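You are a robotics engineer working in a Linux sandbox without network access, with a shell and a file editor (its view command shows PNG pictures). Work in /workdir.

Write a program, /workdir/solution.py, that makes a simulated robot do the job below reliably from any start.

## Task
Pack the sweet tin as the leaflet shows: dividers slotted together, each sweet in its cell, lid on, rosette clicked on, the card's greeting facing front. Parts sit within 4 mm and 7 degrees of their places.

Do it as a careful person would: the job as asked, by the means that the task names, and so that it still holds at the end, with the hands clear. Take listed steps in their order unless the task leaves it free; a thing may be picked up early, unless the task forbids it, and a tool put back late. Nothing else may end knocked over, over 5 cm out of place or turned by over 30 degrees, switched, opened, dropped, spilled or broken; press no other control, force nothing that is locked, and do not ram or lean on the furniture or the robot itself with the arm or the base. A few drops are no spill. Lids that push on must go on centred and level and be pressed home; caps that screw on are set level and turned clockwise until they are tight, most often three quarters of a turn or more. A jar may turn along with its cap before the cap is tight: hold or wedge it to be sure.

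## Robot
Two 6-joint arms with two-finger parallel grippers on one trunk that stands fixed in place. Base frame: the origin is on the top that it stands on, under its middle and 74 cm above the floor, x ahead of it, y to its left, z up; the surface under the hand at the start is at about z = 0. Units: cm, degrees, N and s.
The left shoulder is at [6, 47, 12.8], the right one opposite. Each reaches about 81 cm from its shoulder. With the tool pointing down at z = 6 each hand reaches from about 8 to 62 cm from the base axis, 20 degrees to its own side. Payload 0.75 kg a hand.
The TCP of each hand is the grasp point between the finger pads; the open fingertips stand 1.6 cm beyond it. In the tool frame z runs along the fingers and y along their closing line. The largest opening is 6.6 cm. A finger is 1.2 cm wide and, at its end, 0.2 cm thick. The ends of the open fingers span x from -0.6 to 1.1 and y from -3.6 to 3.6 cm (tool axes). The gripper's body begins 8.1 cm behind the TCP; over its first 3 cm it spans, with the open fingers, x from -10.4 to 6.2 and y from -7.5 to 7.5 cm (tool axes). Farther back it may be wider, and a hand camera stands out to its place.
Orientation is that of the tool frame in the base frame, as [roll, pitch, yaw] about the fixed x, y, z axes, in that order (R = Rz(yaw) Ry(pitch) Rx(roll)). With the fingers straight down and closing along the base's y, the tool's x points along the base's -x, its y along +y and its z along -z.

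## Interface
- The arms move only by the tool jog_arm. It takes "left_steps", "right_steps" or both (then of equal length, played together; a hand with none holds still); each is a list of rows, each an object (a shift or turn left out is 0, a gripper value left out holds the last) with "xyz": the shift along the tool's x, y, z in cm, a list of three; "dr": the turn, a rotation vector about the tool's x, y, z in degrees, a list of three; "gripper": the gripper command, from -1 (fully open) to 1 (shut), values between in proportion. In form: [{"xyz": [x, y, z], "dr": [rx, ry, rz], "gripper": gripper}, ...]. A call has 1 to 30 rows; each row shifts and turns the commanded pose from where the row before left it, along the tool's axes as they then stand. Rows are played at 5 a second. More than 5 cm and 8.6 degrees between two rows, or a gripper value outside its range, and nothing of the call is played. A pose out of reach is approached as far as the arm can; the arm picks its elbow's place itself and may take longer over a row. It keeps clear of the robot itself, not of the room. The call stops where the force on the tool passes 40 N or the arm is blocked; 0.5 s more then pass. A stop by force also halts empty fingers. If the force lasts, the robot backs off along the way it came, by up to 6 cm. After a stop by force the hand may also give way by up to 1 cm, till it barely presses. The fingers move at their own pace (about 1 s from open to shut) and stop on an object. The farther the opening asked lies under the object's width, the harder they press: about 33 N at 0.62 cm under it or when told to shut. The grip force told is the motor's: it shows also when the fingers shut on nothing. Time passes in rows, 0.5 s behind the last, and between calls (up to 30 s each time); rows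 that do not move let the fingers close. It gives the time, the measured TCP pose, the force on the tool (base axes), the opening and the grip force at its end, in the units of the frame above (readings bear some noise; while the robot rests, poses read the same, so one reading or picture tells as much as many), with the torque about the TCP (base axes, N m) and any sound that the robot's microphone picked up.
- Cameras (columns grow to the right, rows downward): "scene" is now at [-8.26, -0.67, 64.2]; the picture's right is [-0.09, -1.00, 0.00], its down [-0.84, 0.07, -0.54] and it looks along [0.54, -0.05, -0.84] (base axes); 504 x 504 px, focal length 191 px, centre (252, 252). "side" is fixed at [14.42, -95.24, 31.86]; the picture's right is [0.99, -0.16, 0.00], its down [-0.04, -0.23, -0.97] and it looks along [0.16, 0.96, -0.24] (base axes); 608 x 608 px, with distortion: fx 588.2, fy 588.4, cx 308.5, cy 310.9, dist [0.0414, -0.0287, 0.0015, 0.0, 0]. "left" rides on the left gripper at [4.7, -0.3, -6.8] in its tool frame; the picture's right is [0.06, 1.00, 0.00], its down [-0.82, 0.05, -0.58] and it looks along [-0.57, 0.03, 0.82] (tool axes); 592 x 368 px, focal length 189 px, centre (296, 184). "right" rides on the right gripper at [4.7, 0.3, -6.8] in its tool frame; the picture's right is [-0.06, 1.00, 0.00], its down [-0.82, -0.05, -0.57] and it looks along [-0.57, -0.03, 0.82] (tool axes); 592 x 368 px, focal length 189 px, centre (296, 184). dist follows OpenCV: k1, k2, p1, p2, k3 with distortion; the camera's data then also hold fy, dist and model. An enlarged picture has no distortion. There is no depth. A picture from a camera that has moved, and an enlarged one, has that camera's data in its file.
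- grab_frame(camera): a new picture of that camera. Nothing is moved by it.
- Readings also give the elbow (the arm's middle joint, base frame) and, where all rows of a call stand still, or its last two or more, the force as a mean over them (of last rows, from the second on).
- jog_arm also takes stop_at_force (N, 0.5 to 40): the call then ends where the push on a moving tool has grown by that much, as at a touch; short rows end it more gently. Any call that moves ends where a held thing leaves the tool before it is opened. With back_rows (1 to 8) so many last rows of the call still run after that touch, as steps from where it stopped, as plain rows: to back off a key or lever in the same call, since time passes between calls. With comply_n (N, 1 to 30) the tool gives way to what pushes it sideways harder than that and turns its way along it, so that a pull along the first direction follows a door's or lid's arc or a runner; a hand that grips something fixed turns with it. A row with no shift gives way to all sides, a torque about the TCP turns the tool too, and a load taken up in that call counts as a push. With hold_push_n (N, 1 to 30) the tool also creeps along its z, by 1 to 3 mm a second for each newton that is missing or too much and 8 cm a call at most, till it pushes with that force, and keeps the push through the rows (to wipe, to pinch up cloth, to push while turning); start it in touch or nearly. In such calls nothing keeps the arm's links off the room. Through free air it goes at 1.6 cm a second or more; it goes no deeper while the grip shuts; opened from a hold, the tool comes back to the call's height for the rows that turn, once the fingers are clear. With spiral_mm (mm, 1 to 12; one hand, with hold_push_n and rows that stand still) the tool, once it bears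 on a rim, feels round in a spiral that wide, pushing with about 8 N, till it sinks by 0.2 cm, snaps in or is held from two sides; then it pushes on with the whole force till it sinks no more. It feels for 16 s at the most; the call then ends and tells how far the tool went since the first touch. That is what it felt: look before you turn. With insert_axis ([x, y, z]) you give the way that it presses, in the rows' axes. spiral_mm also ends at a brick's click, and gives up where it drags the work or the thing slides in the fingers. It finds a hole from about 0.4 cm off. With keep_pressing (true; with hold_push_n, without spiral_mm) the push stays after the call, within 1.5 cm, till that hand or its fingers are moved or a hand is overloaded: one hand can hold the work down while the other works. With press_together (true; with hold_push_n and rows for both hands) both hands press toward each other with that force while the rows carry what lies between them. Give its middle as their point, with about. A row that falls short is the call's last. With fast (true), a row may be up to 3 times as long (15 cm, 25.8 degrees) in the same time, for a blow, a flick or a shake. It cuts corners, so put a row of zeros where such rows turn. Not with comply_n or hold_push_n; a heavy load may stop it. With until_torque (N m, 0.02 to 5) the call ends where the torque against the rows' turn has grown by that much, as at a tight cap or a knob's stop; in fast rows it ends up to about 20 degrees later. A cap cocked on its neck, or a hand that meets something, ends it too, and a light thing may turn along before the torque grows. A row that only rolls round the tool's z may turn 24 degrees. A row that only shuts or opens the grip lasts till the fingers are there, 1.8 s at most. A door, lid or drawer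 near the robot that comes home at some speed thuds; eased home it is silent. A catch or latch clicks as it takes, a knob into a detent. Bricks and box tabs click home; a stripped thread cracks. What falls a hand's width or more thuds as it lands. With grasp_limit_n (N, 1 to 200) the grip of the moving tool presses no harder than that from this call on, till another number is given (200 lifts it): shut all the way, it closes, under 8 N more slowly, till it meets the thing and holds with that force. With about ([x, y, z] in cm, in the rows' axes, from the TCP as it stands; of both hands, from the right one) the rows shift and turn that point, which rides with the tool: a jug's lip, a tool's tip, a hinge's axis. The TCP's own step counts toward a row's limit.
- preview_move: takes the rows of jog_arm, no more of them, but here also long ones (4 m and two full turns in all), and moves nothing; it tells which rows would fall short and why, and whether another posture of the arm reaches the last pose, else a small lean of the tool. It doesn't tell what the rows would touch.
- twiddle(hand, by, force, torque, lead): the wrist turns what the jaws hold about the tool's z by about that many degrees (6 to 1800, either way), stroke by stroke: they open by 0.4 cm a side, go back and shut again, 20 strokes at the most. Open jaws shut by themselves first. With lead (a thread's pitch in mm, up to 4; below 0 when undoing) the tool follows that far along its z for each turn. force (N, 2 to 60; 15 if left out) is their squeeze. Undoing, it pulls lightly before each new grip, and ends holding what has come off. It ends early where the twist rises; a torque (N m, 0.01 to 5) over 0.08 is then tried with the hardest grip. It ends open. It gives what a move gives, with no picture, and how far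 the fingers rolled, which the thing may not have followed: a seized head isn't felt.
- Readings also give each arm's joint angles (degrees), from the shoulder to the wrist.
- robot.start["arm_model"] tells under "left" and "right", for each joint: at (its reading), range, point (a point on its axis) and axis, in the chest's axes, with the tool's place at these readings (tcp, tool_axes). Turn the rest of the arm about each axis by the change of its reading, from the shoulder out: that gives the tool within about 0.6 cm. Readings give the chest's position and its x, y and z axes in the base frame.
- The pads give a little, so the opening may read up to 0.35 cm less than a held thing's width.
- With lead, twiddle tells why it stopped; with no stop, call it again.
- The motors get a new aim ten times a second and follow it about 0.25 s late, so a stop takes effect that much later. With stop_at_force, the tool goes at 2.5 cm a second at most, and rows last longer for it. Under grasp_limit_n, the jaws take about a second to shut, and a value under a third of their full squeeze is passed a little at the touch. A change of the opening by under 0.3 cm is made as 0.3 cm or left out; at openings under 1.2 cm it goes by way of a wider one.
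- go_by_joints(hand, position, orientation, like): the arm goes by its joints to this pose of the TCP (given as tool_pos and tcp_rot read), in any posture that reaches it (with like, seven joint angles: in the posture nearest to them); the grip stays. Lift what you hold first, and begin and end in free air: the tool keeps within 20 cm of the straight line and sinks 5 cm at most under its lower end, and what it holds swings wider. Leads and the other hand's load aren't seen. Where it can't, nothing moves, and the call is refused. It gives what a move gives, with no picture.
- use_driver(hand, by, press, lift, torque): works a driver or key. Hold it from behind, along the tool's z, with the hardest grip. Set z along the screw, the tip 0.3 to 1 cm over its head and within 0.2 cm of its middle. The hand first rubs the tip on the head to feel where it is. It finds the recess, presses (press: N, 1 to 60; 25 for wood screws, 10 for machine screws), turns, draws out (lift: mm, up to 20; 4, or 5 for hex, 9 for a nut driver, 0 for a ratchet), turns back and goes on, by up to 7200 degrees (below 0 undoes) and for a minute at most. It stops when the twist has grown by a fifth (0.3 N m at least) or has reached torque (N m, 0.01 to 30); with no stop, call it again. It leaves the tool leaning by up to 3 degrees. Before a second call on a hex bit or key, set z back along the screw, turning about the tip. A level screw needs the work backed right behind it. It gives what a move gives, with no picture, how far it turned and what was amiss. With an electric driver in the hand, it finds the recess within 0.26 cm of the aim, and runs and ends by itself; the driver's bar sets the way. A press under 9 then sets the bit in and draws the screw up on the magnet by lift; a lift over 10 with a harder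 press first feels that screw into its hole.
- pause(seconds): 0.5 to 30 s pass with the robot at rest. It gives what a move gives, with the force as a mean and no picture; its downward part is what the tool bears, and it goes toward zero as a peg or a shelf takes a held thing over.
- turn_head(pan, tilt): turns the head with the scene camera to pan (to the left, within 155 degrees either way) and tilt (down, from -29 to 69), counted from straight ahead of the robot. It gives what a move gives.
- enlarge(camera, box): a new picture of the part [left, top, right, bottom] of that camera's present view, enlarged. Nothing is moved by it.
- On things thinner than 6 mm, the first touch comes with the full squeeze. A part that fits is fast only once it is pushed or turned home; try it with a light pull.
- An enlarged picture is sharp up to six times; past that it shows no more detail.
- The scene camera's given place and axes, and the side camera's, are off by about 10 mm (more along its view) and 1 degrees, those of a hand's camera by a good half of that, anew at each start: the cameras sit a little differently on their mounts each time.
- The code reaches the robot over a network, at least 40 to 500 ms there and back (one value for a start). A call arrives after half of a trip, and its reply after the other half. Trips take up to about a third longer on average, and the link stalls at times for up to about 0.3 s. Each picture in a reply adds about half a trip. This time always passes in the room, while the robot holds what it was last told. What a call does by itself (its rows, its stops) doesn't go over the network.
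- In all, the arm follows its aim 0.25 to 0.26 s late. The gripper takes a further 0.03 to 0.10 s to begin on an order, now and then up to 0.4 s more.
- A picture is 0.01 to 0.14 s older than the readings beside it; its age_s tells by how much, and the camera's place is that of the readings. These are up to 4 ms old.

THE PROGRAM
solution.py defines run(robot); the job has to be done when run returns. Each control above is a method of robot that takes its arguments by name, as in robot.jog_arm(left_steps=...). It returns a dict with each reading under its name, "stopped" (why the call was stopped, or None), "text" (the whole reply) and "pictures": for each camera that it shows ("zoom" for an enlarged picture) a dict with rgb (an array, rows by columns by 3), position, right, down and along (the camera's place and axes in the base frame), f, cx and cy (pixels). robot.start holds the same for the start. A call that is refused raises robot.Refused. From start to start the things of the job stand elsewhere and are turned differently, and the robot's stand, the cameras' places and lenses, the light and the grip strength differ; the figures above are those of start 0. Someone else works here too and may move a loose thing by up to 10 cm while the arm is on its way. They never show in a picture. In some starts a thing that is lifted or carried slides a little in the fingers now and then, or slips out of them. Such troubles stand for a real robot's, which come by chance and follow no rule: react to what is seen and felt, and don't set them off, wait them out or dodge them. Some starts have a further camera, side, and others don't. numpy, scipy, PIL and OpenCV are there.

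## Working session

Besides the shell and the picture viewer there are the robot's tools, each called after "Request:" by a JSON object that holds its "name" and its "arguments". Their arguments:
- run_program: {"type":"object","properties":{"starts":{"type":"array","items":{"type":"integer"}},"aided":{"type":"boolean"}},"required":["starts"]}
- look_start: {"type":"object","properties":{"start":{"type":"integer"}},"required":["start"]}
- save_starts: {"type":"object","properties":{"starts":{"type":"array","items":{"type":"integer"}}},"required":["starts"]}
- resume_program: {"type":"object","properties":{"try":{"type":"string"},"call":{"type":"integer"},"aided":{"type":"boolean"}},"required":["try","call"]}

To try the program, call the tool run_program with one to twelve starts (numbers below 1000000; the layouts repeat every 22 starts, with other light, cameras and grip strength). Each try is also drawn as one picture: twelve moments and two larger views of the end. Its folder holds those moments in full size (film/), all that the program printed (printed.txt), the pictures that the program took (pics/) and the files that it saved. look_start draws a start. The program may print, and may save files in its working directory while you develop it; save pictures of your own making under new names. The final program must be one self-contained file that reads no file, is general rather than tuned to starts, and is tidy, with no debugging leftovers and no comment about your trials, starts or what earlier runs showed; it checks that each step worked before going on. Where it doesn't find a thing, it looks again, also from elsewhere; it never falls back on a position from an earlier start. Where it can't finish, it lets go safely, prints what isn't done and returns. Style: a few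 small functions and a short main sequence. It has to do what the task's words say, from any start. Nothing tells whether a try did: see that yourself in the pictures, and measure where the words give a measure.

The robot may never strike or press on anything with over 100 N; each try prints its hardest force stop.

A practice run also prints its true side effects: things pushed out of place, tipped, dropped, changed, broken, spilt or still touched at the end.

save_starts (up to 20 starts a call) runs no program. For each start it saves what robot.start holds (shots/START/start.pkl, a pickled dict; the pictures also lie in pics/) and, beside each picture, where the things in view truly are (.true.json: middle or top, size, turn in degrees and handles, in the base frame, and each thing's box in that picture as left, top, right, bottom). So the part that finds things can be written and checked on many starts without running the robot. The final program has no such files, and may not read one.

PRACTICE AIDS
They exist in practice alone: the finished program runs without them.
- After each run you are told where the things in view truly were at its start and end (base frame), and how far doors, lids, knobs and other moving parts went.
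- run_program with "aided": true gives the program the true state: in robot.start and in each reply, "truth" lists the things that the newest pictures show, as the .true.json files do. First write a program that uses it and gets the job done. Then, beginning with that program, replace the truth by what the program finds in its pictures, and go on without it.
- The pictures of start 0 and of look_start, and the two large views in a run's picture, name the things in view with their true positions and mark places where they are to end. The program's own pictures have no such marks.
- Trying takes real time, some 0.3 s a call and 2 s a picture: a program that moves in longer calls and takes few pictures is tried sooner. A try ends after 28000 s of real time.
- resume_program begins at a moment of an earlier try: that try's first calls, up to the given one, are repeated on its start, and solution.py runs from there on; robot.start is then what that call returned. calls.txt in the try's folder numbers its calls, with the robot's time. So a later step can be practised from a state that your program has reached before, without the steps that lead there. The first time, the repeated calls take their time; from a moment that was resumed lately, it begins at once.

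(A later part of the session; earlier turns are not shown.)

View /workdir/v/a.png

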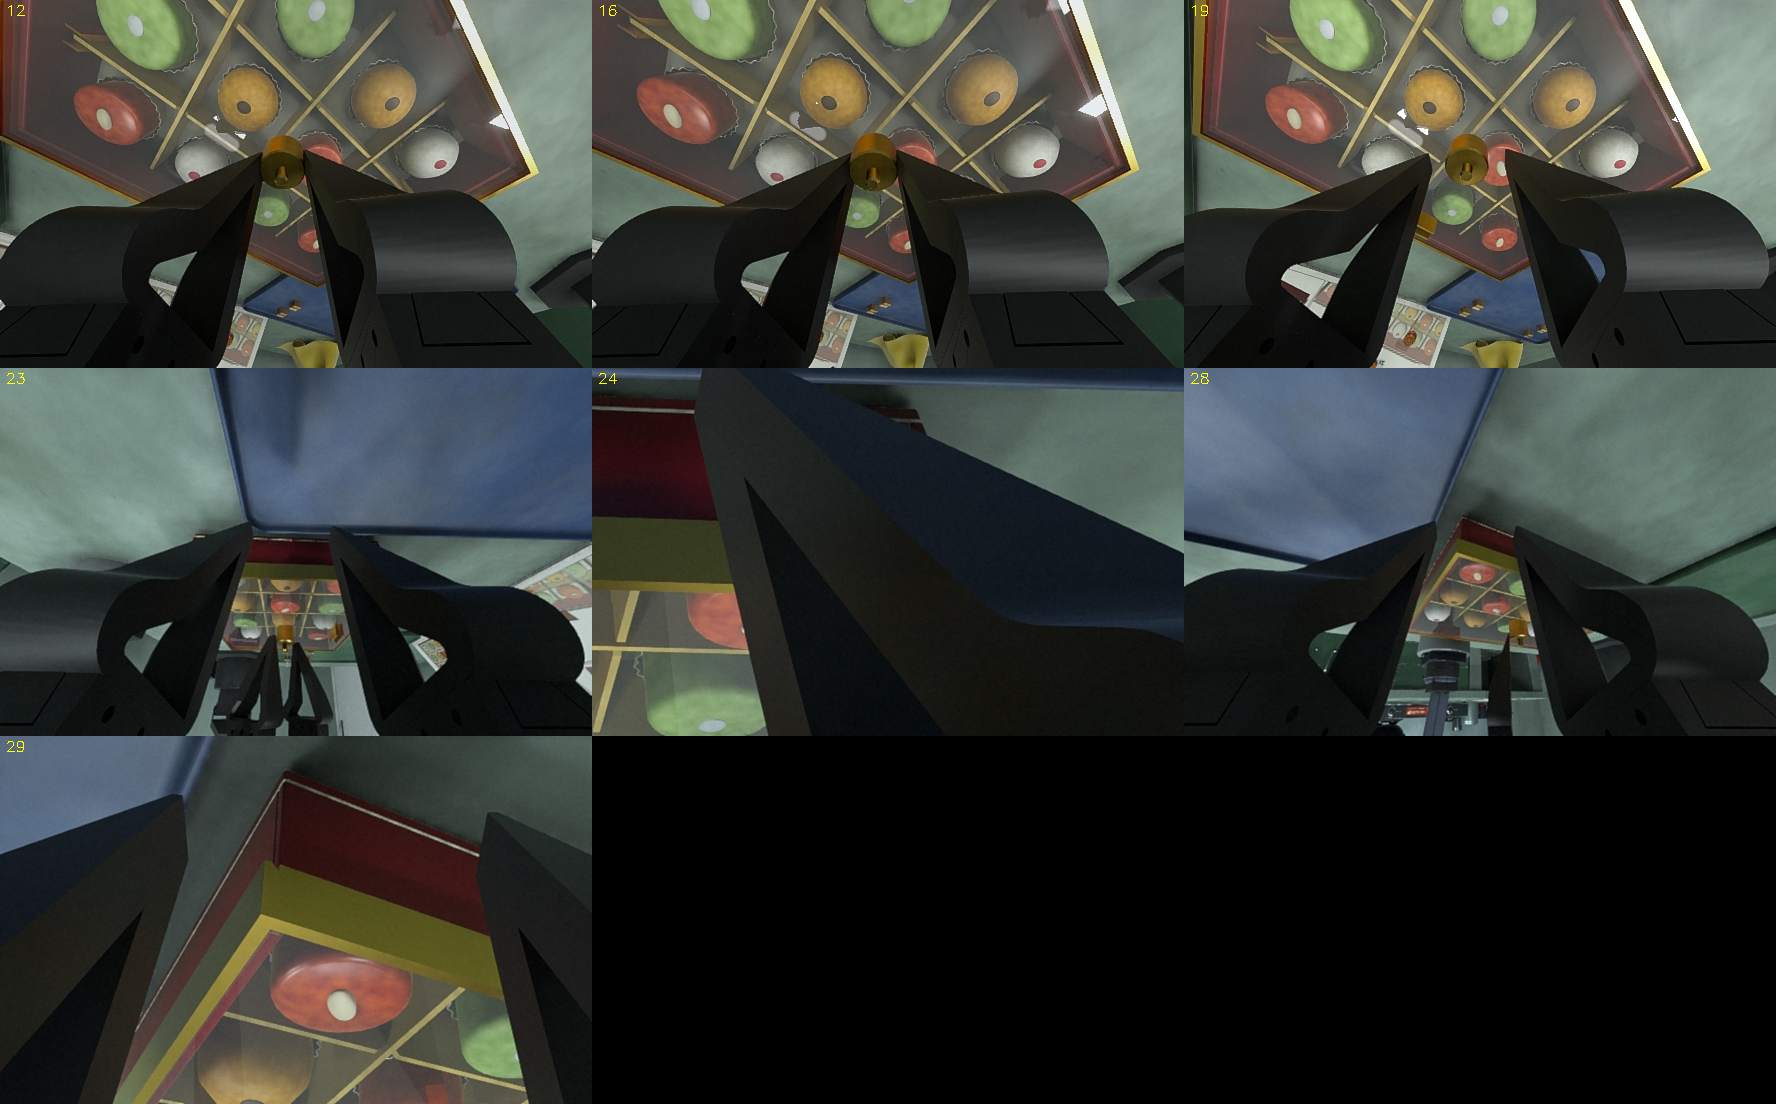

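```bash
cd /workdir; ls; wc -l src/*.py; cat src/a_geometry.py src/b_arm.py
```

```text
__pycache__
build.py
cal.pkl
dev
mont.py
mos.pkl
pics
plot.py
runs
shots
solution.py
src
start0
t1.py
t10.py
t11.py
t12.py
t13.py
t14.py
t15.py
t16.py
t17.py
t18.py
t19.py
t2.py
t20.py
t21.py
t3.py
t4.py
t5.py
t6.py
t7.py
t8.py
t9.py
v
   59 src/a_geometry.py
  217 src/b_arm.py
  180 src/c_vision.py
  214 src/d_things.py
   84 src/e_cameras.py
  118 src/f_bench.py
  114 src/g_job.py
  986 total
import cv2
import numpy as np
from scipy.spatial.transform import Rotation

inv, norm = np.linalg.inv, np.linalg.norm


class Trouble(Exception):
    """A step did not work out."""


# ---------------------------------------------------------------- geometry (cm, degrees)

def pose(x=0., y=0., z=0., rx=0., ry=0., rz=0.):
    T = np.eye(4)
    T[:3, :3] = cv2.Rodrigues(np.radians([rx, ry, rz]).astype(float))[0]
    T[:3, 3] = x, y, z
    return T


def twist(T):
    return np.r_[T[:3, 3], Rotation.from_matrix(T[:3, :3]).as_rotvec(degrees=True)]


def frame(position, axes):
    return pose(*position, *Rotation.from_matrix(axes).as_rotvec(degrees=True))


def heading(T):
    return np.degrees(np.arctan2(T[1, 0], T[0, 0]))


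def wrap(angle, period=360):
    return (angle + period / 2) % period - period / 2


def apply(T, points):
    return np.asarray(points, float) @ T[:3, :3].T + T[:3, 3]


def raised(T, height):
    return pose(z=height) @ T


def hand(x, y, z, yaw=0., tilt=0.):
    """Fingers down, camera looking toward yaw; a tilt swings the fingers to the camera's side."""
    return pose(x, y, z, rz=yaw) @ pose(ry=180 + tilt)


def least_squares(residual, x, spread, scale, rounds=3):
    """Robust Gauss-Newton with a prior of that spread about zero; gives x and its information."""
    x = np.array(x, float)
    for _ in range(rounds):
        r = residual(x)
        J = np.stack([(residual(x + 1e-3 * e) - r) / 1e-3 for e in np.eye(len(x))], 1)
        weight = 1 / (1 + (r / scale) ** 2) ** 2
        information = J.T @ (J * weight[:, None])
        x -= np.linalg.solve(information + np.diag(1 / spread ** 2), J.T @ (r * weight) + x / spread ** 2)
    return x, information


# ---------------------------------------------------------------- arms

JOINTS = [0, 1, 3, 4, 5, 6]
MOUNTS = {'left': pose(4.71, -0.28, -6.85, -28.088, -26.431, 83.65),
          'right': pose(4.71, 0.28, -6.85, -26.87, -28.525, 90.236)}
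FULL_OPENING = 6.6


def row(step):
    return {'xyz': step[:3].tolist(), 'dr': step[3:].tolist()}


class Arm:
    """One arm: kinematics with learnt joint offsets, and moves that make up for joint friction."""

    def __init__(self, robot, side):
        self.robot, self.side, self.reply = robot, side, robot.start
        model, chest = robot.start['arm_model'][side], np.array(robot.start['chest position'])
        self.zero = np.array(model['at'])[JOINTS]
        self.limits = np.array(model['range'])[JOINTS]
        self.pivots = np.array(model['point'])[JOINTS] + chest
        self.axes = np.array(model['axis'])[JOINTS]
        self.axes /= norm(self.axes, axis=1)[:, None]
        self.tool_at_zero = frame(model['tcp'] + chest, np.transpose(model['tool_axes']))
        self.shoulder, self.sign = self.pivots[1], np.sign(self.pivots[1, 1])
        self.base, self.offsets, self.mount = np.eye(4), np.zeros(6), MOUNTS[side]
        self.lag_trim, self.camera = np.zeros((3, 6)), Camera(robot, self)
        self.q, self.command, self.calibrated, self.load = self.zero, None, False, None
        self.take(robot.start)
        self.camera_bias = (robot.start['pictures'][side]['position']
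                            - (self.forward(self.q)[0] @ self.mount)[:3, 3])

    def forward(self, q):
        """Tool pose and Jacobian for joint angles q."""
        T, axes, pivots = np.eye(4), [], []
        for axis, pivot, turn in zip(self.axes, self.pivots, q - self.zero):
            axes.append(T[:3, :3] @ axis)
            pivots.append(apply(T, pivot))
            link = pose(0, 0, 0, *axis * turn)
            link[:3, 3] = pivot - link[:3, :3] @ pivot
            T = T @ link
        T = T @ self.tool_at_zero
        return T, np.vstack([np.radians(np.cross(axes, T[:3, 3] - pivots)).T, np.transpose(axes)])

    def inverse(self, T, q):
        """Joint angles near q for the tool pose T; None where there are none."""
        for _ in range(25):
            now, J = self.forward(q)
            error = np.r_[T[:3, 3] - now[:3, 3], twist(T @ inv(now))[3:]]
            if abs(error).max() < 2e-3:
                return q
            step = np.linalg.solve(J.T @ J + 1e-5 * np.eye(6), J.T @ error)
            q = q + step * min(1, 20 / abs(step).max())
        return None

    def true_pose(self, q):
        return self.base @ self.forward(q + self.offsets)[0]

    @property
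    def tool(self):
        return self.true_pose(self.q)

    def joints_for(self, T):
        """Joint readings that put the tool at T, with the elbow up; None if out of reach."""
        T = inv(self.base) @ T
        wrist = apply(T, [0, 0, -20]) - self.shoulder
        if norm(wrist) > 59.8:
            return None
        bearing = np.degrees(np.arctan2(wrist[1], wrist[0]))
        roll = wrap(heading(T @ pose(rz=90)) - 90 - bearing)
        sense = np.sign(self.axes[0, 2])
        q = self.inverse(T, np.array([sense * bearing, 15, 70, 0, 95, -sense * roll]))
        if q is None:
            return None
        q = q - self.offsets
        q[5] = wrap(q[5])
        return q if (q > self.limits[:, 0] + 3).all() and (q < self.limits[:, 1] - 3).all() else None

    def effort(self, T):
        """How awkward the pose T is for this arm: about 0 at ease, 100 and more out of reach."""
        stretch = norm(apply(inv(self.base) @ T, [0, 0, -20]) - self.shoulder)
        out = T[:2, 3] - self.shoulder[:2]
        turn = abs(wrap(heading(T @ pose(rz=90)) - 90 - np.degrees(np.arctan2(out[1], out[0]))))
        return (100 * (stretch > 59.5 or turn > 165) + 0.5 * max(0, stretch - 56) + turn / 360
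                + turn / 30 * (norm(out) < 19))

    def reaches(self, *poses):
        """Whether the hand can pass through these poses without meeting the robot itself."""
        goals = [self.joints_for(T) for T in poses]
        if any(q is None for q in goals):
            return False
        self.anchor()
        path = self.route(goals[0], 12) + goals[1:]
        commands = [self.command] + [self.forward(q + self.lag(q, np.zeros(6, int)))[0] for q in path]
        rows = [row(twist(inv(A) @ B)) for A, B in zip(commands, commands[1:])]
        return 'fall short' not in self.robot.preview_move(**{self.side + '_steps': rows})['text']

    def lag(self, q, ways):
        """How far the command has to lead each joint that moves in its way (-1, 0 or 1)."""
        reach = norm(self.forward(q)[0][:2, 3] - self.shoulder[:2])
        sag = np.array([0, -0.35 - 0.021 * reach, -0.4, 0, 0, 0])
        friction = np.array([0.13, 0.5 + 0.011 * reach, 0.45, 0.2, 0.22, 0.2])
        trim = np.where(ways == 0, self.lag_trim[[1, -1]].mean(0), self.lag_trim[ways, range(6)])
        return sag + ways * friction + trim

    def take(self, reply):
        """Keeps the readings of a reply."""
        self.reply = reply
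        read = frame(reply[self.side + '_tool_pos'],
                     Rotation.from_euler('xyz', reply[self.side + '_tcp_rot'], degrees=True).as_matrix())
        coarse = np.array(reply[self.side + '_joint angles'])[JOINTS]
        fine = self.inverse(read, coarse)
        self.q = coarse if fine is None else fine
        self.opening = reply[self.side + '_grip_width']

    def jog(self, rows, **options):
        self.take(self.robot.jog_arm(**{self.side + '_steps': rows}, **options))
        stopped = self.reply['stopped']
        if stopped or 'out of reach' in self.reply['text']:
            self.command = None
            if stopped and 'left the tool' in stopped:
                self.load = None
            raise Trouble('the %s arm fell short: %s' % (self.side, stopped or 'out of reach'))

    def anchor(self):
        """Where the commanded pose is not known, commands the one at which the hand rests."""
        if self.command is not None:
            return
        T = self.forward(self.q + self.lag(self.q, np.zeros(6, int)))[0]
        angles = Rotation.from_matrix(T[:3, :3]).as_euler('xyz', degrees=True)
        self.take(self.robot.go_by_joints(hand=self.side, position=T[:3, 3].tolist(), orientation=angles.tolist(),
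                                          like=list(self.reply[self.side + '_joint angles'])))
        self.command = T

    def play(self, path):
        """Runs through these joint angles and leaves no joint pulling; gives each joint's last way."""
        self.anchor()
        ways, mark, commands = np.zeros(6, int), self.q, []
        for q in path:
            moved = abs(q - mark) > 0.025
            ways, mark = np.where(moved, np.sign(q - mark), ways).astype(int), np.where(moved, q, mark)
            commands.append(self.forward(q + self.lag(q, ways))[0])
        commands += commands[-1:] * 3 + [self.forward(path[-1] + self.lag(path[-1], 0 * ways))[0]]
        rows = []
        for T in commands:
            step = twist(inv(self.command) @ T)
            parts = int(max(norm(step[:3]) / 4.9, norm(step[3:]) / 8.4)) + 1
            for k in range(parts, 0, -1):
                part = twist(inv(self.command) @ T) / k
                rows.append(row(part))
                self.command = self.command @ pose(*part)
        for first in range(0, len(rows), 30):
            self.jog(rows[first:first + 30])
        return ways

    def route(self, goal, pace):
        """Joint angles along a sweep round the shoulder to goal, at most pace cm a row."""
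        ends = [self.true_pose(q)[:3, 3] - self.shoulder for q in (self.q, goal)]
        polar = np.array([[norm(p[:2]), np.arctan2(p[1], p[0]), p[2]] for p in ends])
        rows = int(1.3 * max(norm(ends[1] - ends[0]) / pace, abs(goal - self.q)[3:].max() / 2 / pace)) + 1
        path = []
        for t in np.arange(1, rows) / rows:
            t -= 0.3 * np.sin(2 * np.pi * t) / (2 * np.pi)
            q = self.q + t * (goal - self.q)
            radius, bearing, height = polar[0] + t * (polar[1] - polar[0])
            T = self.true_pose(q)
            T[:3, 3] = self.shoulder + [radius * np.cos(bearing), radius * np.sin(bearing), height]
            exact = self.inverse(inv(self.base) @ T, q + self.offsets)
            path.append(q if exact is None else exact - self.offsets)
        return path + [goal]

    def move(self, T, pace=4., within=None, tries=5):
        """Goes to T; with within (cm), in free air, corrects until it is that near."""
        goal = self.joints_for(T)
        if goal is None:
            raise Trouble('the %s hand cannot reach %s' % (self.side, T[:3, 3].round(1)))
        ways = self.play(self.route(goal, pace))
        for _ in range(tries if within else 0):
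            self.lag_trim[ways, range(6)] += np.clip(0.5 * (goal - self.q), -0.2, 0.2)
            miss = twist(inv(T) @ self.tool)
            if max(norm(miss[:3]), norm(miss[3:]) / 5) < within:
                break
            ways = self.play([goal])
        if norm((self.tool - T)[:3, 3]) > 1.5:
            self.command = None
            raise Trouble('something is in the way of the %s hand' % self.side)

    def rise(self, height, pace=1.):
        """Goes straight up, also where the commanded pose is not known."""
        if self.command is None:
            rows = int(height / pace) + 1
            self.jog([row(np.r_[self.tool[2, :3] * (height + 0.5) / rows, 0, 0, 0])] * rows)
        else:
            self.move(raised(self.tool, height), pace)

    def press(self, force, **options):
        """Pushes straight down with that force."""
        self.command = None
        self.take(self.robot.jog_arm(**{self.side + '_steps': [{}] * 15}, hold_push_n=force, **options))

    def travel(self, T, height):
        """Goes to T with the TCP at least that high on the way."""
        if self.tool[2, 3] < height - 0.5 and norm((self.tool - T)[:2, 3]) > 2:
            self.rise(height - self.tool[2, 3], 2.)
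        self.move(T)

    def park(self):
        T = hand(28, 36 * self.sign, 22, -20 * self.sign)
        if norm((self.tool - T)[:3, 3]) > 4:
            self.travel(T, 8)

    def grip(self, opening, force=200):
        """Sets the opening (0 shuts on whatever is between the fingers) and gives what it reads."""
        self.jog([{'gripper': float(1 - 2 * opening / FULL_OPENING)}, {}], grasp_limit_n=force)
        return self.opening
```

```bash
cd /workdir; cat src/c_vision.py src/d_things.py
```

```text
# ---------------------------------------------------------------- seeing

class View:
    """A picture and the place of its camera."""

    def __init__(self, picture, place, gains=1.):
        self.rgb, self.f, self.place = (picture['rgb'] * gains).astype(np.float32), picture['f'], place
        self.centre = np.array([picture['cx'], picture['cy']]) - 0.5
        self.size = np.array(self.rgb.shape[1::-1])

    def project(self, points):
        """Pixels of points given in the camera's frame."""
        return self.centre + self.f * points[..., :2] / np.maximum(points[..., 2:], 0.3)

    def pixels(self, points):
        return self.project(apply(inv(self.place), points))

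    def colours(self, pixels):
        pixels = pixels.astype(np.float32)
        return cv2.remap(self.rgb, pixels[..., 0], pixels[..., 1], cv2.INTER_LINEAR)


def read_place(picture):
    return frame(picture['position'], np.transpose([picture['right'], picture['down'], picture['along']]))


def box(xs, ys, zs):
    return np.array([[x, y, z] for x in xs for y in ys for z in zs], float)


def rings(*radii_and_heights):
    turn = np.linspace(0, 2 * np.pi, 28, endpoint=False)
    return np.vstack([np.c_[r * np.cos(turn), r * np.sin(turn), 0 * turn + z] for r, z in radii_and_heights])


def in_front(points, near=0.8):
    """The corners of a convex body, cut off just before the lens."""
    ahead = points[:, 2] > near
    a, b = points[ahead][:, None], points[~ahead][None]
    cuts = a + (b - a) * (near - a[..., 2:]) / (b[..., 2:] - a[..., 2:])
    return np.vstack([points[ahead], cuts.reshape(-1, 3)])


def outline(view, parts, T, covers=()):
    """Points (in the thing's frame) and outward normals along the silhouette of convex parts at T.

    What lies behind covers (convex bodies in the room) is left out."""
    to_camera = inv(view.place) @ T
    bodies = [apply(to_camera, p) for p in parts] + [apply(inv(view.place), c) for c in covers]
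    hulls, points, normals, owners = [], [np.zeros((0, 3))], [np.zeros((0, 2))], []
    for k, corners in enumerate(map(in_front, bodies)):
        if len(corners) < 3:
            continue
        corners = corners[cv2.convexHull(view.project(corners).astype(np.float32), returnPoints=False)[:, 0]]
        start = view.project(corners)
        side = np.roll(start, -1, 0) - start
        length = norm(side, axis=1) + 1e-9
        normal = side[:, ::-1] * [1, -1] / length[:, None]
        hulls.append((k, normal, (start * normal).sum(1)))
        if k < len(parts):
            run = np.r_[0, np.cumsum(length)]
            at = np.arange(1.5, run[-1], 3)
            e = np.searchsorted(run, at) - 1
            a, b, t = corners[e], np.roll(corners, -1, 0)[e], ((at - run[e]) / length[e])[:, None]
            wa, wb = (1 - t) / a[:, 2:], t / b[:, 2:]
            points.append((a * wa + b * wb) / (wa + wb))
            normals.append(normal[e])
            owners += [k] * len(e)
    points, normals, owners = np.vstack(points), np.vstack(normals), np.array(owners)
    pixels = view.project(points)
    free = ((pixels > 4) & (pixels < view.size - 5)).all(1)
    for k, normal, level in hulls:
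        free[free] = (owners[free] == k) | (((pixels + normals)[free] @ normal.T - level).max(1) > 1)
    return apply(inv(to_camera), points[free]), normals[free]


def robot_black(rgb):
    return (rgb.max(-1) < 58) & (np.ptp(rgb, axis=-1) < 11)


def find_edges(view, pixels, normals, thing, reach):
    """How far along each normal the thing ends (NaN if not within reach), and if the robot hides it."""
    steps = np.arange(-reach - 3.5, reach + 3.6, 0.5)
    rgb = view.colours(pixels[:, None] + normals[:, None] * steps[:, None])
    fall, rows = thing.ends(rgb[:, :-6], rgb[:, 6:]), np.arange(len(pixels))
    merit = np.minimum(fall, 0.6 * fall.max(1, keepdims=True)) * (1.5 - abs(steps[3:-3]) / (reach + 2))
    at = np.argmax(merit + 0.05 * fall, 1) + 3
    for _ in range(2):
        at = np.clip(at, 4, len(steps) - 5)
        window = rgb[rows[:, None], at[:, None] + np.arange(-4, 5)]
        contrast = window[:, :1] - window[:, -1:]
        share = ((window - window[:, -1:]) * contrast).sum(2) / ((contrast ** 2).sum(2) + 1e-6)
        offset = steps[at] - 2.25 + 0.5 * np.clip(share, 0, 1).sum(1)
        at = np.round(2 * (offset - steps[0])).astype(int)
    found, hidden = fall.max(1) > 0, np.zeros(len(pixels), bool)
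    if not isinstance(thing, Fingers):
        hidden = np.where(found, robot_black(window[:, -1]), robot_black(rgb[:, len(steps) // 2]))
    return np.where(found & ~hidden, offset, np.nan), hidden


class Fit:
    """The pose near guess at which a thing's silhouette lies best on the pictures.

    spread is the doubt about the guess (cm and degrees, in the thing's frame), slack how far (cm)
    edges are looked for at first; quality is the share of the silhouette in sight that was found."""

    def __init__(self, views, thing, guess, spread, slack=1., covers=(), pivot=(0, 0, 0)):
        x, spread = np.zeros(6), np.maximum(spread, 1e-3) * 3.
        self.pose, self.quality, self.seen, self.doubt = guess, 0., 0, spread

        def moved(x):
            return guess @ pose(*pivot) @ pose(*x) @ inv(pose(*pivot))

        for share in (1, 1, 0.7, 0.4, 0.2, 0.1, 0, 0):
            edges, self.seen = [], 0
            for view in views:
                eye = (inv(self.pose) @ view.place)[:3, 3]
                points, normals = outline(view, thing.parts(eye), self.pose, covers)
                used = thing.shows(points, eye)
                if used.any():
                    points, normals = points[used], normals[used]
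                    reach = np.clip(round(max(share * slack, 0.05) * view.f / norm(eye)), 2, 80)
                    pixels = view.pixels(apply(self.pose, points))
                    offset, hidden = find_edges(view, pixels, normals, thing, reach)
                    found = np.isfinite(offset)
                    level = (pixels * normals).sum(1) + offset
                    edges.append((view, points[found], normals[found], level[found], reach / 2))
                    self.seen += (~hidden).sum()
            if sum(len(e[1]) for e in edges) < 8:
                self.quality = 0.
                return

            def misses(x):
                return np.concatenate([(view.pixels(apply(moved(x), points)) * normals).sum(1) - level
                                       for view, points, normals, level, _ in edges])

            scale = np.concatenate([np.full(len(e[1]), e[4]) for e in edges])
            x, information = least_squares(lambda x: misses(x) / scale, x, spread, 1.)
            self.pose = moved(x)
        self.edges, self.misses = edges, misses(x)
        self.quality = (abs(self.misses) < 1.3 * scale).sum() / self.seen
        self.doubt = np.sqrt(np.diag(inv(information + np.diag(1 / spread ** 2))))


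def colour_map(views, colour, middle, half, height, cell):
    """Seen from above, at that height: 1 where that colour shows, -1 where another does, else 0."""
    xs, ys = (np.arange(m - h, m + h, cell) for m, h in zip(middle, half))
    points = np.stack([*np.meshgrid(xs, ys), np.full((len(ys), len(xs)), height)], -1)
    marks = np.zeros(points.shape[:2], np.float32)
    for view in views:
        rgb = view.colours(view.pixels(points))
        shown = ~robot_black(rgb)
        marks[shown] = np.sign(colour(rgb))[shown]
    return points, marks


def search(views, thing, middle, half, avoid=(), cell=0.2, most=8):
    """Poses in a region, the likeliest first, at which the thing's colour fills its footprint."""
    margin = thing.extent[0] / 2 + 2
    points, marks = colour_map(views, thing.colour, middle, np.add(half, margin), thing.map_height, cell)
    for T, extent in avoid:
        marks[(abs(apply(inv(T), points)[..., :2]) < np.divide(extent, 2)).all(-1)] = -1
    span = np.arange(-int(margin / cell), int(margin / cell) + 1) * cell
    grid = np.stack([*np.meshgrid(span, span), np.zeros((len(span), len(span)))], -1)
    yaws = np.arange(0, 180, 3) if thing.extent[0] != thing.extent[1] else [0]
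    scores = []
    for yaw in yaws:
        inside, around = thing.footprint(apply(pose(rz=-yaw), grid))
        kernel = (inside / inside.sum() - around / around.sum()) / 2
        scores.append(cv2.filter2D(marks, -1, kernel.astype(np.float32), borderType=cv2.BORDER_CONSTANT))
    best, turn = np.max(scores, 0), np.argmax(scores, 0)
    best[(abs(points[..., :2] - middle) > half).any(-1)] = 0
    found = []
    while len(found) < most and best.max() > 0.25:
        at = np.unravel_index(best.argmax(), best.shape)
        found.append(pose(*points[at][:2], thing.rest_height, rz=yaws[turn[at]]))
        best[(abs(apply(inv(found[-1]), points)[..., :2]) < np.maximum(np.divide(thing.extent, 2), 2)).all(-1)] = 0
    return found


# ---------------------------------------------------------------- the things of the job

TRAY = 0.4


def blend(rgb, *mixes):
    """A score that is above zero for a colour where all these mixes of red, green and blue are."""
    return ((rgb @ np.transpose(mixes).astype(np.float32)).min(-1) - 2) / (rgb.sum(-1) + 30)


def pinch(x, z, yaw=0., tilt=0., roll=0.):
    """The tool's pose when the ends of its pads pinch at that place on a thing."""
    return pose(x, 0, z, rz=yaw) @ pose(rx=roll) @ hand(0, 0, 0, 0, tilt) @ pose(x=-0.41, z=-1.1)


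class Thing:
    """Colour and shape of a thing, in a frame at the middle of its underside with x along it."""
    rest_height, oblong, facings, squeeze, details, blends_in = 0., True, (0,), 200, (), True

    def shows(self, points, eye):
        """Which points of the silhouette can be told by colour."""
        return np.ones(len(points), bool)

    def ends(self, inner, outer):
        """How plainly the thing ends between these colours, taken in steps outward across its edge."""
        inner, outer = self.colour(inner), self.colour(outer)
        return np.where((inner > 0) & (outer < 0), inner - outer, 0)

    def footprint(self, points):
        """Where, seen from above, the thing's colour is to be and where not."""
        return abs(self.beyond(points) + 0.15) < 0.3, abs(abs(self.beyond(points)) - 1.6) < 0.4

    def beyond(self, points):
        """How far points lie outside the thing's outline, seen from above."""
        return (abs(points[..., :2]) - np.divide(self.extent, 2)).max(-1)

    def distance(self, points):
        return np.maximum(self.beyond(points), points[..., 2] - self.height)


class Fingers(Thing):
    def __init__(self, opening):
        self.opening = opening

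    @staticmethod
    def colour(rgb):
        return (62 - rgb.max(-1)) / (rgb.max(-1) + 40)

    def parts(self, eye):
        blade = np.array([[1.517, 1.639, -1.6], [0.901, 0.18, 1.6], [0.901, 0, 1.61], [-0.082, 0, 1.59],
                          [-1.545, 0.4, -2.4]]) + [0, self.opening / 2, 0]
        return [blade, blade * [1, -1, 1]]

    def shows(self, points, eye):
        return points[:, 2] > -1.5

    def corners(self):
        """Points along the edges of both fingers, from their ends up."""
        return np.vstack([box([-0.08 - 0.33 * up, 0.9 + 0.19 * up],
                              np.outer([-1, 1], self.opening / 2 + np.array([0, 0.18 + 0.46 * up])).ravel(), [1.6 - up])
                          for up in np.arange(0, 4, 0.15)])


class Tin(Thing):
    name, extent, height, floor, wall, map_height = 'tin', (22.6, 17.1), 4.57, 0.6, 0.29, 4.4
    width, opening = wall, 2.

    @staticmethod
    def colour(rgb):
        return blend(rgb, (1, -1.1, 0), (1, 0, -1.4))

    def parts(self, eye):
        (x, y), walls = np.divide(self.extent, 2), []
        for s in (-1, 1):
            walls += [box([s * x, s * (x - self.wall)], [-y, y], [self.floor * (s * eye[0] < x), self.height]),
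                      box([-x, x], [s * y, s * (y - self.wall)], [self.floor * (s * eye[1] < y), self.height])]
        return walls

    def shows(self, points, eye):
        across = (abs(points[:, :2]) - np.divide(self.extent, 2)).argmax(1)
        steep = abs(eye - points)[range(len(points)), across] > 0.33 * norm(eye - points, axis=1)
        return (points[:, 2] > self.height - 0.3) | (points[:, 2] > 0.1) & steep

    def distance(self, points):
        return np.maximum(super().distance(points), -self.wall - self.beyond(points))


class GlazedTin(Tin):
    """The tin as it shows through the lid's window."""

    @staticmethod
    def colour(rgb):
        return blend(rgb, (1, -0.97, 0), (0, -0.78, 1))

    def shows(self, points, eye):
        return (points[:, 2] > self.height - 0.3) & (self.beyond(points) > -0.1)


class Divider(Thing):
    height, rest_height, map_height = 2.4, TRAY, 2.
    width, opening, release, drop = 0.2, 1.8, 1.1, 0.
    turns, play, heights = (0, 180), (0.3, 0.03, 0.02, 0.2, 2, 0.4), (4.4, 3.)
    lookout, rest, tolerance = hand(0, -1.6, 7.5, 90, -15), (0.1, 0.02, 0.5, 0, 1.5, 0.1), 0.12

    def __init__(self, name, length):
        self.name, self.extent = name, (length, 0.2)
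        self.details = [box([s * length / 2 - 2, s * length / 2 + 2], [-1, 1], [0, 3.5]) for s in (-1, 1)]
        self.grasps = [pinch(4.2 - length / 2, 1.9, 0, tilt) for tilt in (0, 10, 20, -10)]

    @staticmethod
    def colour(rgb):
        return blend(rgb, (0, 0.76, -1), (1, -0.92, 0), (-1, 1.85, -1))

    def parts(self, eye):
        x = self.extent[0] / 2
        return [np.vstack([box([-x, x], [-0.1, 0.1], [0.2, 2.2]), box([0.2 - x, x - 0.2], [-0.1, 0.1], [0, 2.4])])]

    def footprint(self, points):
        beyond, beside = abs(points[..., 0]) - self.extent[0] / 2, abs(points[..., 1])
        return ((beyond < 0) & (beside < 0.25),
                (beyond < 0) & (abs(beside - 1.75) < 0.15) | (abs(beyond - 1.4) < 0.6) & (beside < 1.5))


class Lid(Thing):
    name, rest_height, map_height = 'lid', TRAY, 1.7
    facings, turns = (0, 180), (0,)
    extent, rim, bar, plate, knob, height, slot = (23.45, 17.95), 1.33, 0.33, 1.2, 3., 3.8, 6.2
    width, opening, release, lookout = 2.2, 4., 1.5, None
    play, heights, tolerance, drop = (0.1, 0.1, 0.1, 1, 1, 1), (3., 1.5), 0.1, 0.
    grasps, rest = [pinch(0, 2, yaw) for yaw in range(0, 360, 45)], (0.2, 0.2, 0.4, 1.5, 1.5, 0.5)

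    @staticmethod
    def colour(rgb):
        glint = (rgb[..., :2].min(-1) - 220) / 300
        return np.maximum(blend(rgb, (0.36, 0.34, -1), (-1, 1.7, 0)), glint)

    def shows(self, points, eye):
        return abs(self.beyond(points) + 0.7) > 0.6

    def parts(self, eye):
        (x, y), bars = np.divide(self.extent, 2), []
        for s in (-1, 1):
            bars += [box([s * x, s * (x - self.bar)], [-y, y], [self.rim * (s * eye[0] < x), self.rim]),
                     box([-x, x], [s * y, s * (y - self.bar)], [self.rim * (s * eye[1] < y), self.rim])]
        return bars + [rings((1.1, self.plate), (1.1, self.knob - 0.1), (1., self.knob)),
                       rings((0.3, self.knob), (0.3, self.height - 0.1), (0.2, self.height)),
                       box([-1.8, 1.8], [self.slot - 0.45, self.slot + 0.45], [self.plate, 2.4])]


class Round(Thing):
    """A thing turned about its upright axis, given by pairs of radius and height."""
    oblong, turns, rest_height = False, range(0, 360, 15), TRAY

    def __init__(self, name, profile, mixes):
        self.name, self.profile, self.mixes = name, np.array(profile), mixes
        self.extent, self.height = (2 * self.profile[:, 0].max(),) * 2, self.profile[-1, 1]
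        self.map_height = 0.8 * self.height + TRAY

    def colour(self, rgb):
        return blend(rgb, *self.mixes)

    def parts(self, eye):
        return [rings(*self.profile)]

    def beyond(self, points):
        return norm(points[..., :2], axis=-1) - self.extent[0] / 2

    def footprint(self, points):
        return self.beyond(points) < -0.2, abs(self.beyond(points) - 1.1) < 0.4


class Sweet(Round):
    play, heights, tolerance, drop = (0.2, 0.03, 0.2, 0, 0, 0), (4.4, 1.), 0.15, 0.1
    width, opening, release, squeeze, lookout, blends_in = 3.5, 5., 0.6, 3, None, False
    grasps = [pinch(0, 2.6, 0, tilt) for tilt in (0, 10, 20, -10)]
    rest = (0.4, 0.4, 0.1, 0, 0, 0)
    details = [box([-2.4, 2.4], [-2.4, 2.4], [1.5, 3])]

    def shows(self, points, eye):
        return points[:, 2] > 1.65

    def ends(self, inner, outer):
        step = norm(inner - outer, axis=-1) / (norm(inner, axis=-1) + 30)
        sharp = (self.colour(inner) > 0) & (step > np.where(self.colour(outer) < 0, 0.1, 0.3))
        return step * sharp * (np.arange(sharp.shape[1]) < sharp.argmax(1)[:, None] + 7)


class Card(Thing):
    name, extent, height, rest_height, map_height = 'card', (7.1, 0.2), 4.2, TRAY, 2.6

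    @staticmethod
    def colour(rgb):
        return blend(rgb, (1, -0.93, 0), (0.1, -0.72, 1))

    def parts(self, eye):
        return [box(*np.outer(self.extent, [-0.5, 0.5]), [0, self.height])]

    def footprint(self, points):
        beyond, beside = abs(points[..., 0]) - self.extent[0] / 2, abs(points[..., 1])
        return (beyond < 0) & (beside < 0.5), abs(np.maximum(beyond, beside) - 2.2) < 0.4


BALL = [(1.75 * np.cos(a), 1.85 + 1.6 * np.sin(a)) for a in np.radians(np.arange(-20, 90, 15))]
DRUM = [(1.68, 1.2), (1.68, 2.9), (1.57, 3.12), (1.32, 3.22)]
SWEETS = {'R': Sweet('carrot barfi', DRUM, [(1, -1.95, 0), (0, 0.85, -1)]),
          'Y': Sweet('besan laddoo', BALL, [(1, -0.77, -1), (-1, 1.7, 0), (0, 0.62, -1)]),
          'G': Sweet('pista peda', DRUM, [(-1, 0.98, 0), (0, 0.68, -1)]),
          'W': Sweet('coconut laddoo', BALL, [(1, -0.91, 0), (0, 1.1, -1), (-0.75, 0, 1)])}
ROSETTE = Round('rosette', [(1.58, 0), (1.58, 1.4), (0.5, 1.85)], [(1, -1.15, 0), (0, 0.7, -1)])
TIN, GLAZED_TIN, LID, CARD = Tin(), GlazedTin(), Lid(), Card()
LONG, SHORT = Divider('long divider', 21.8), Divider('short divider', 16.3)
FREE, ON_TABLE = (2, 2, 2, 5, 5, 5), (2, 2, 0, 0, 0, 5)
```

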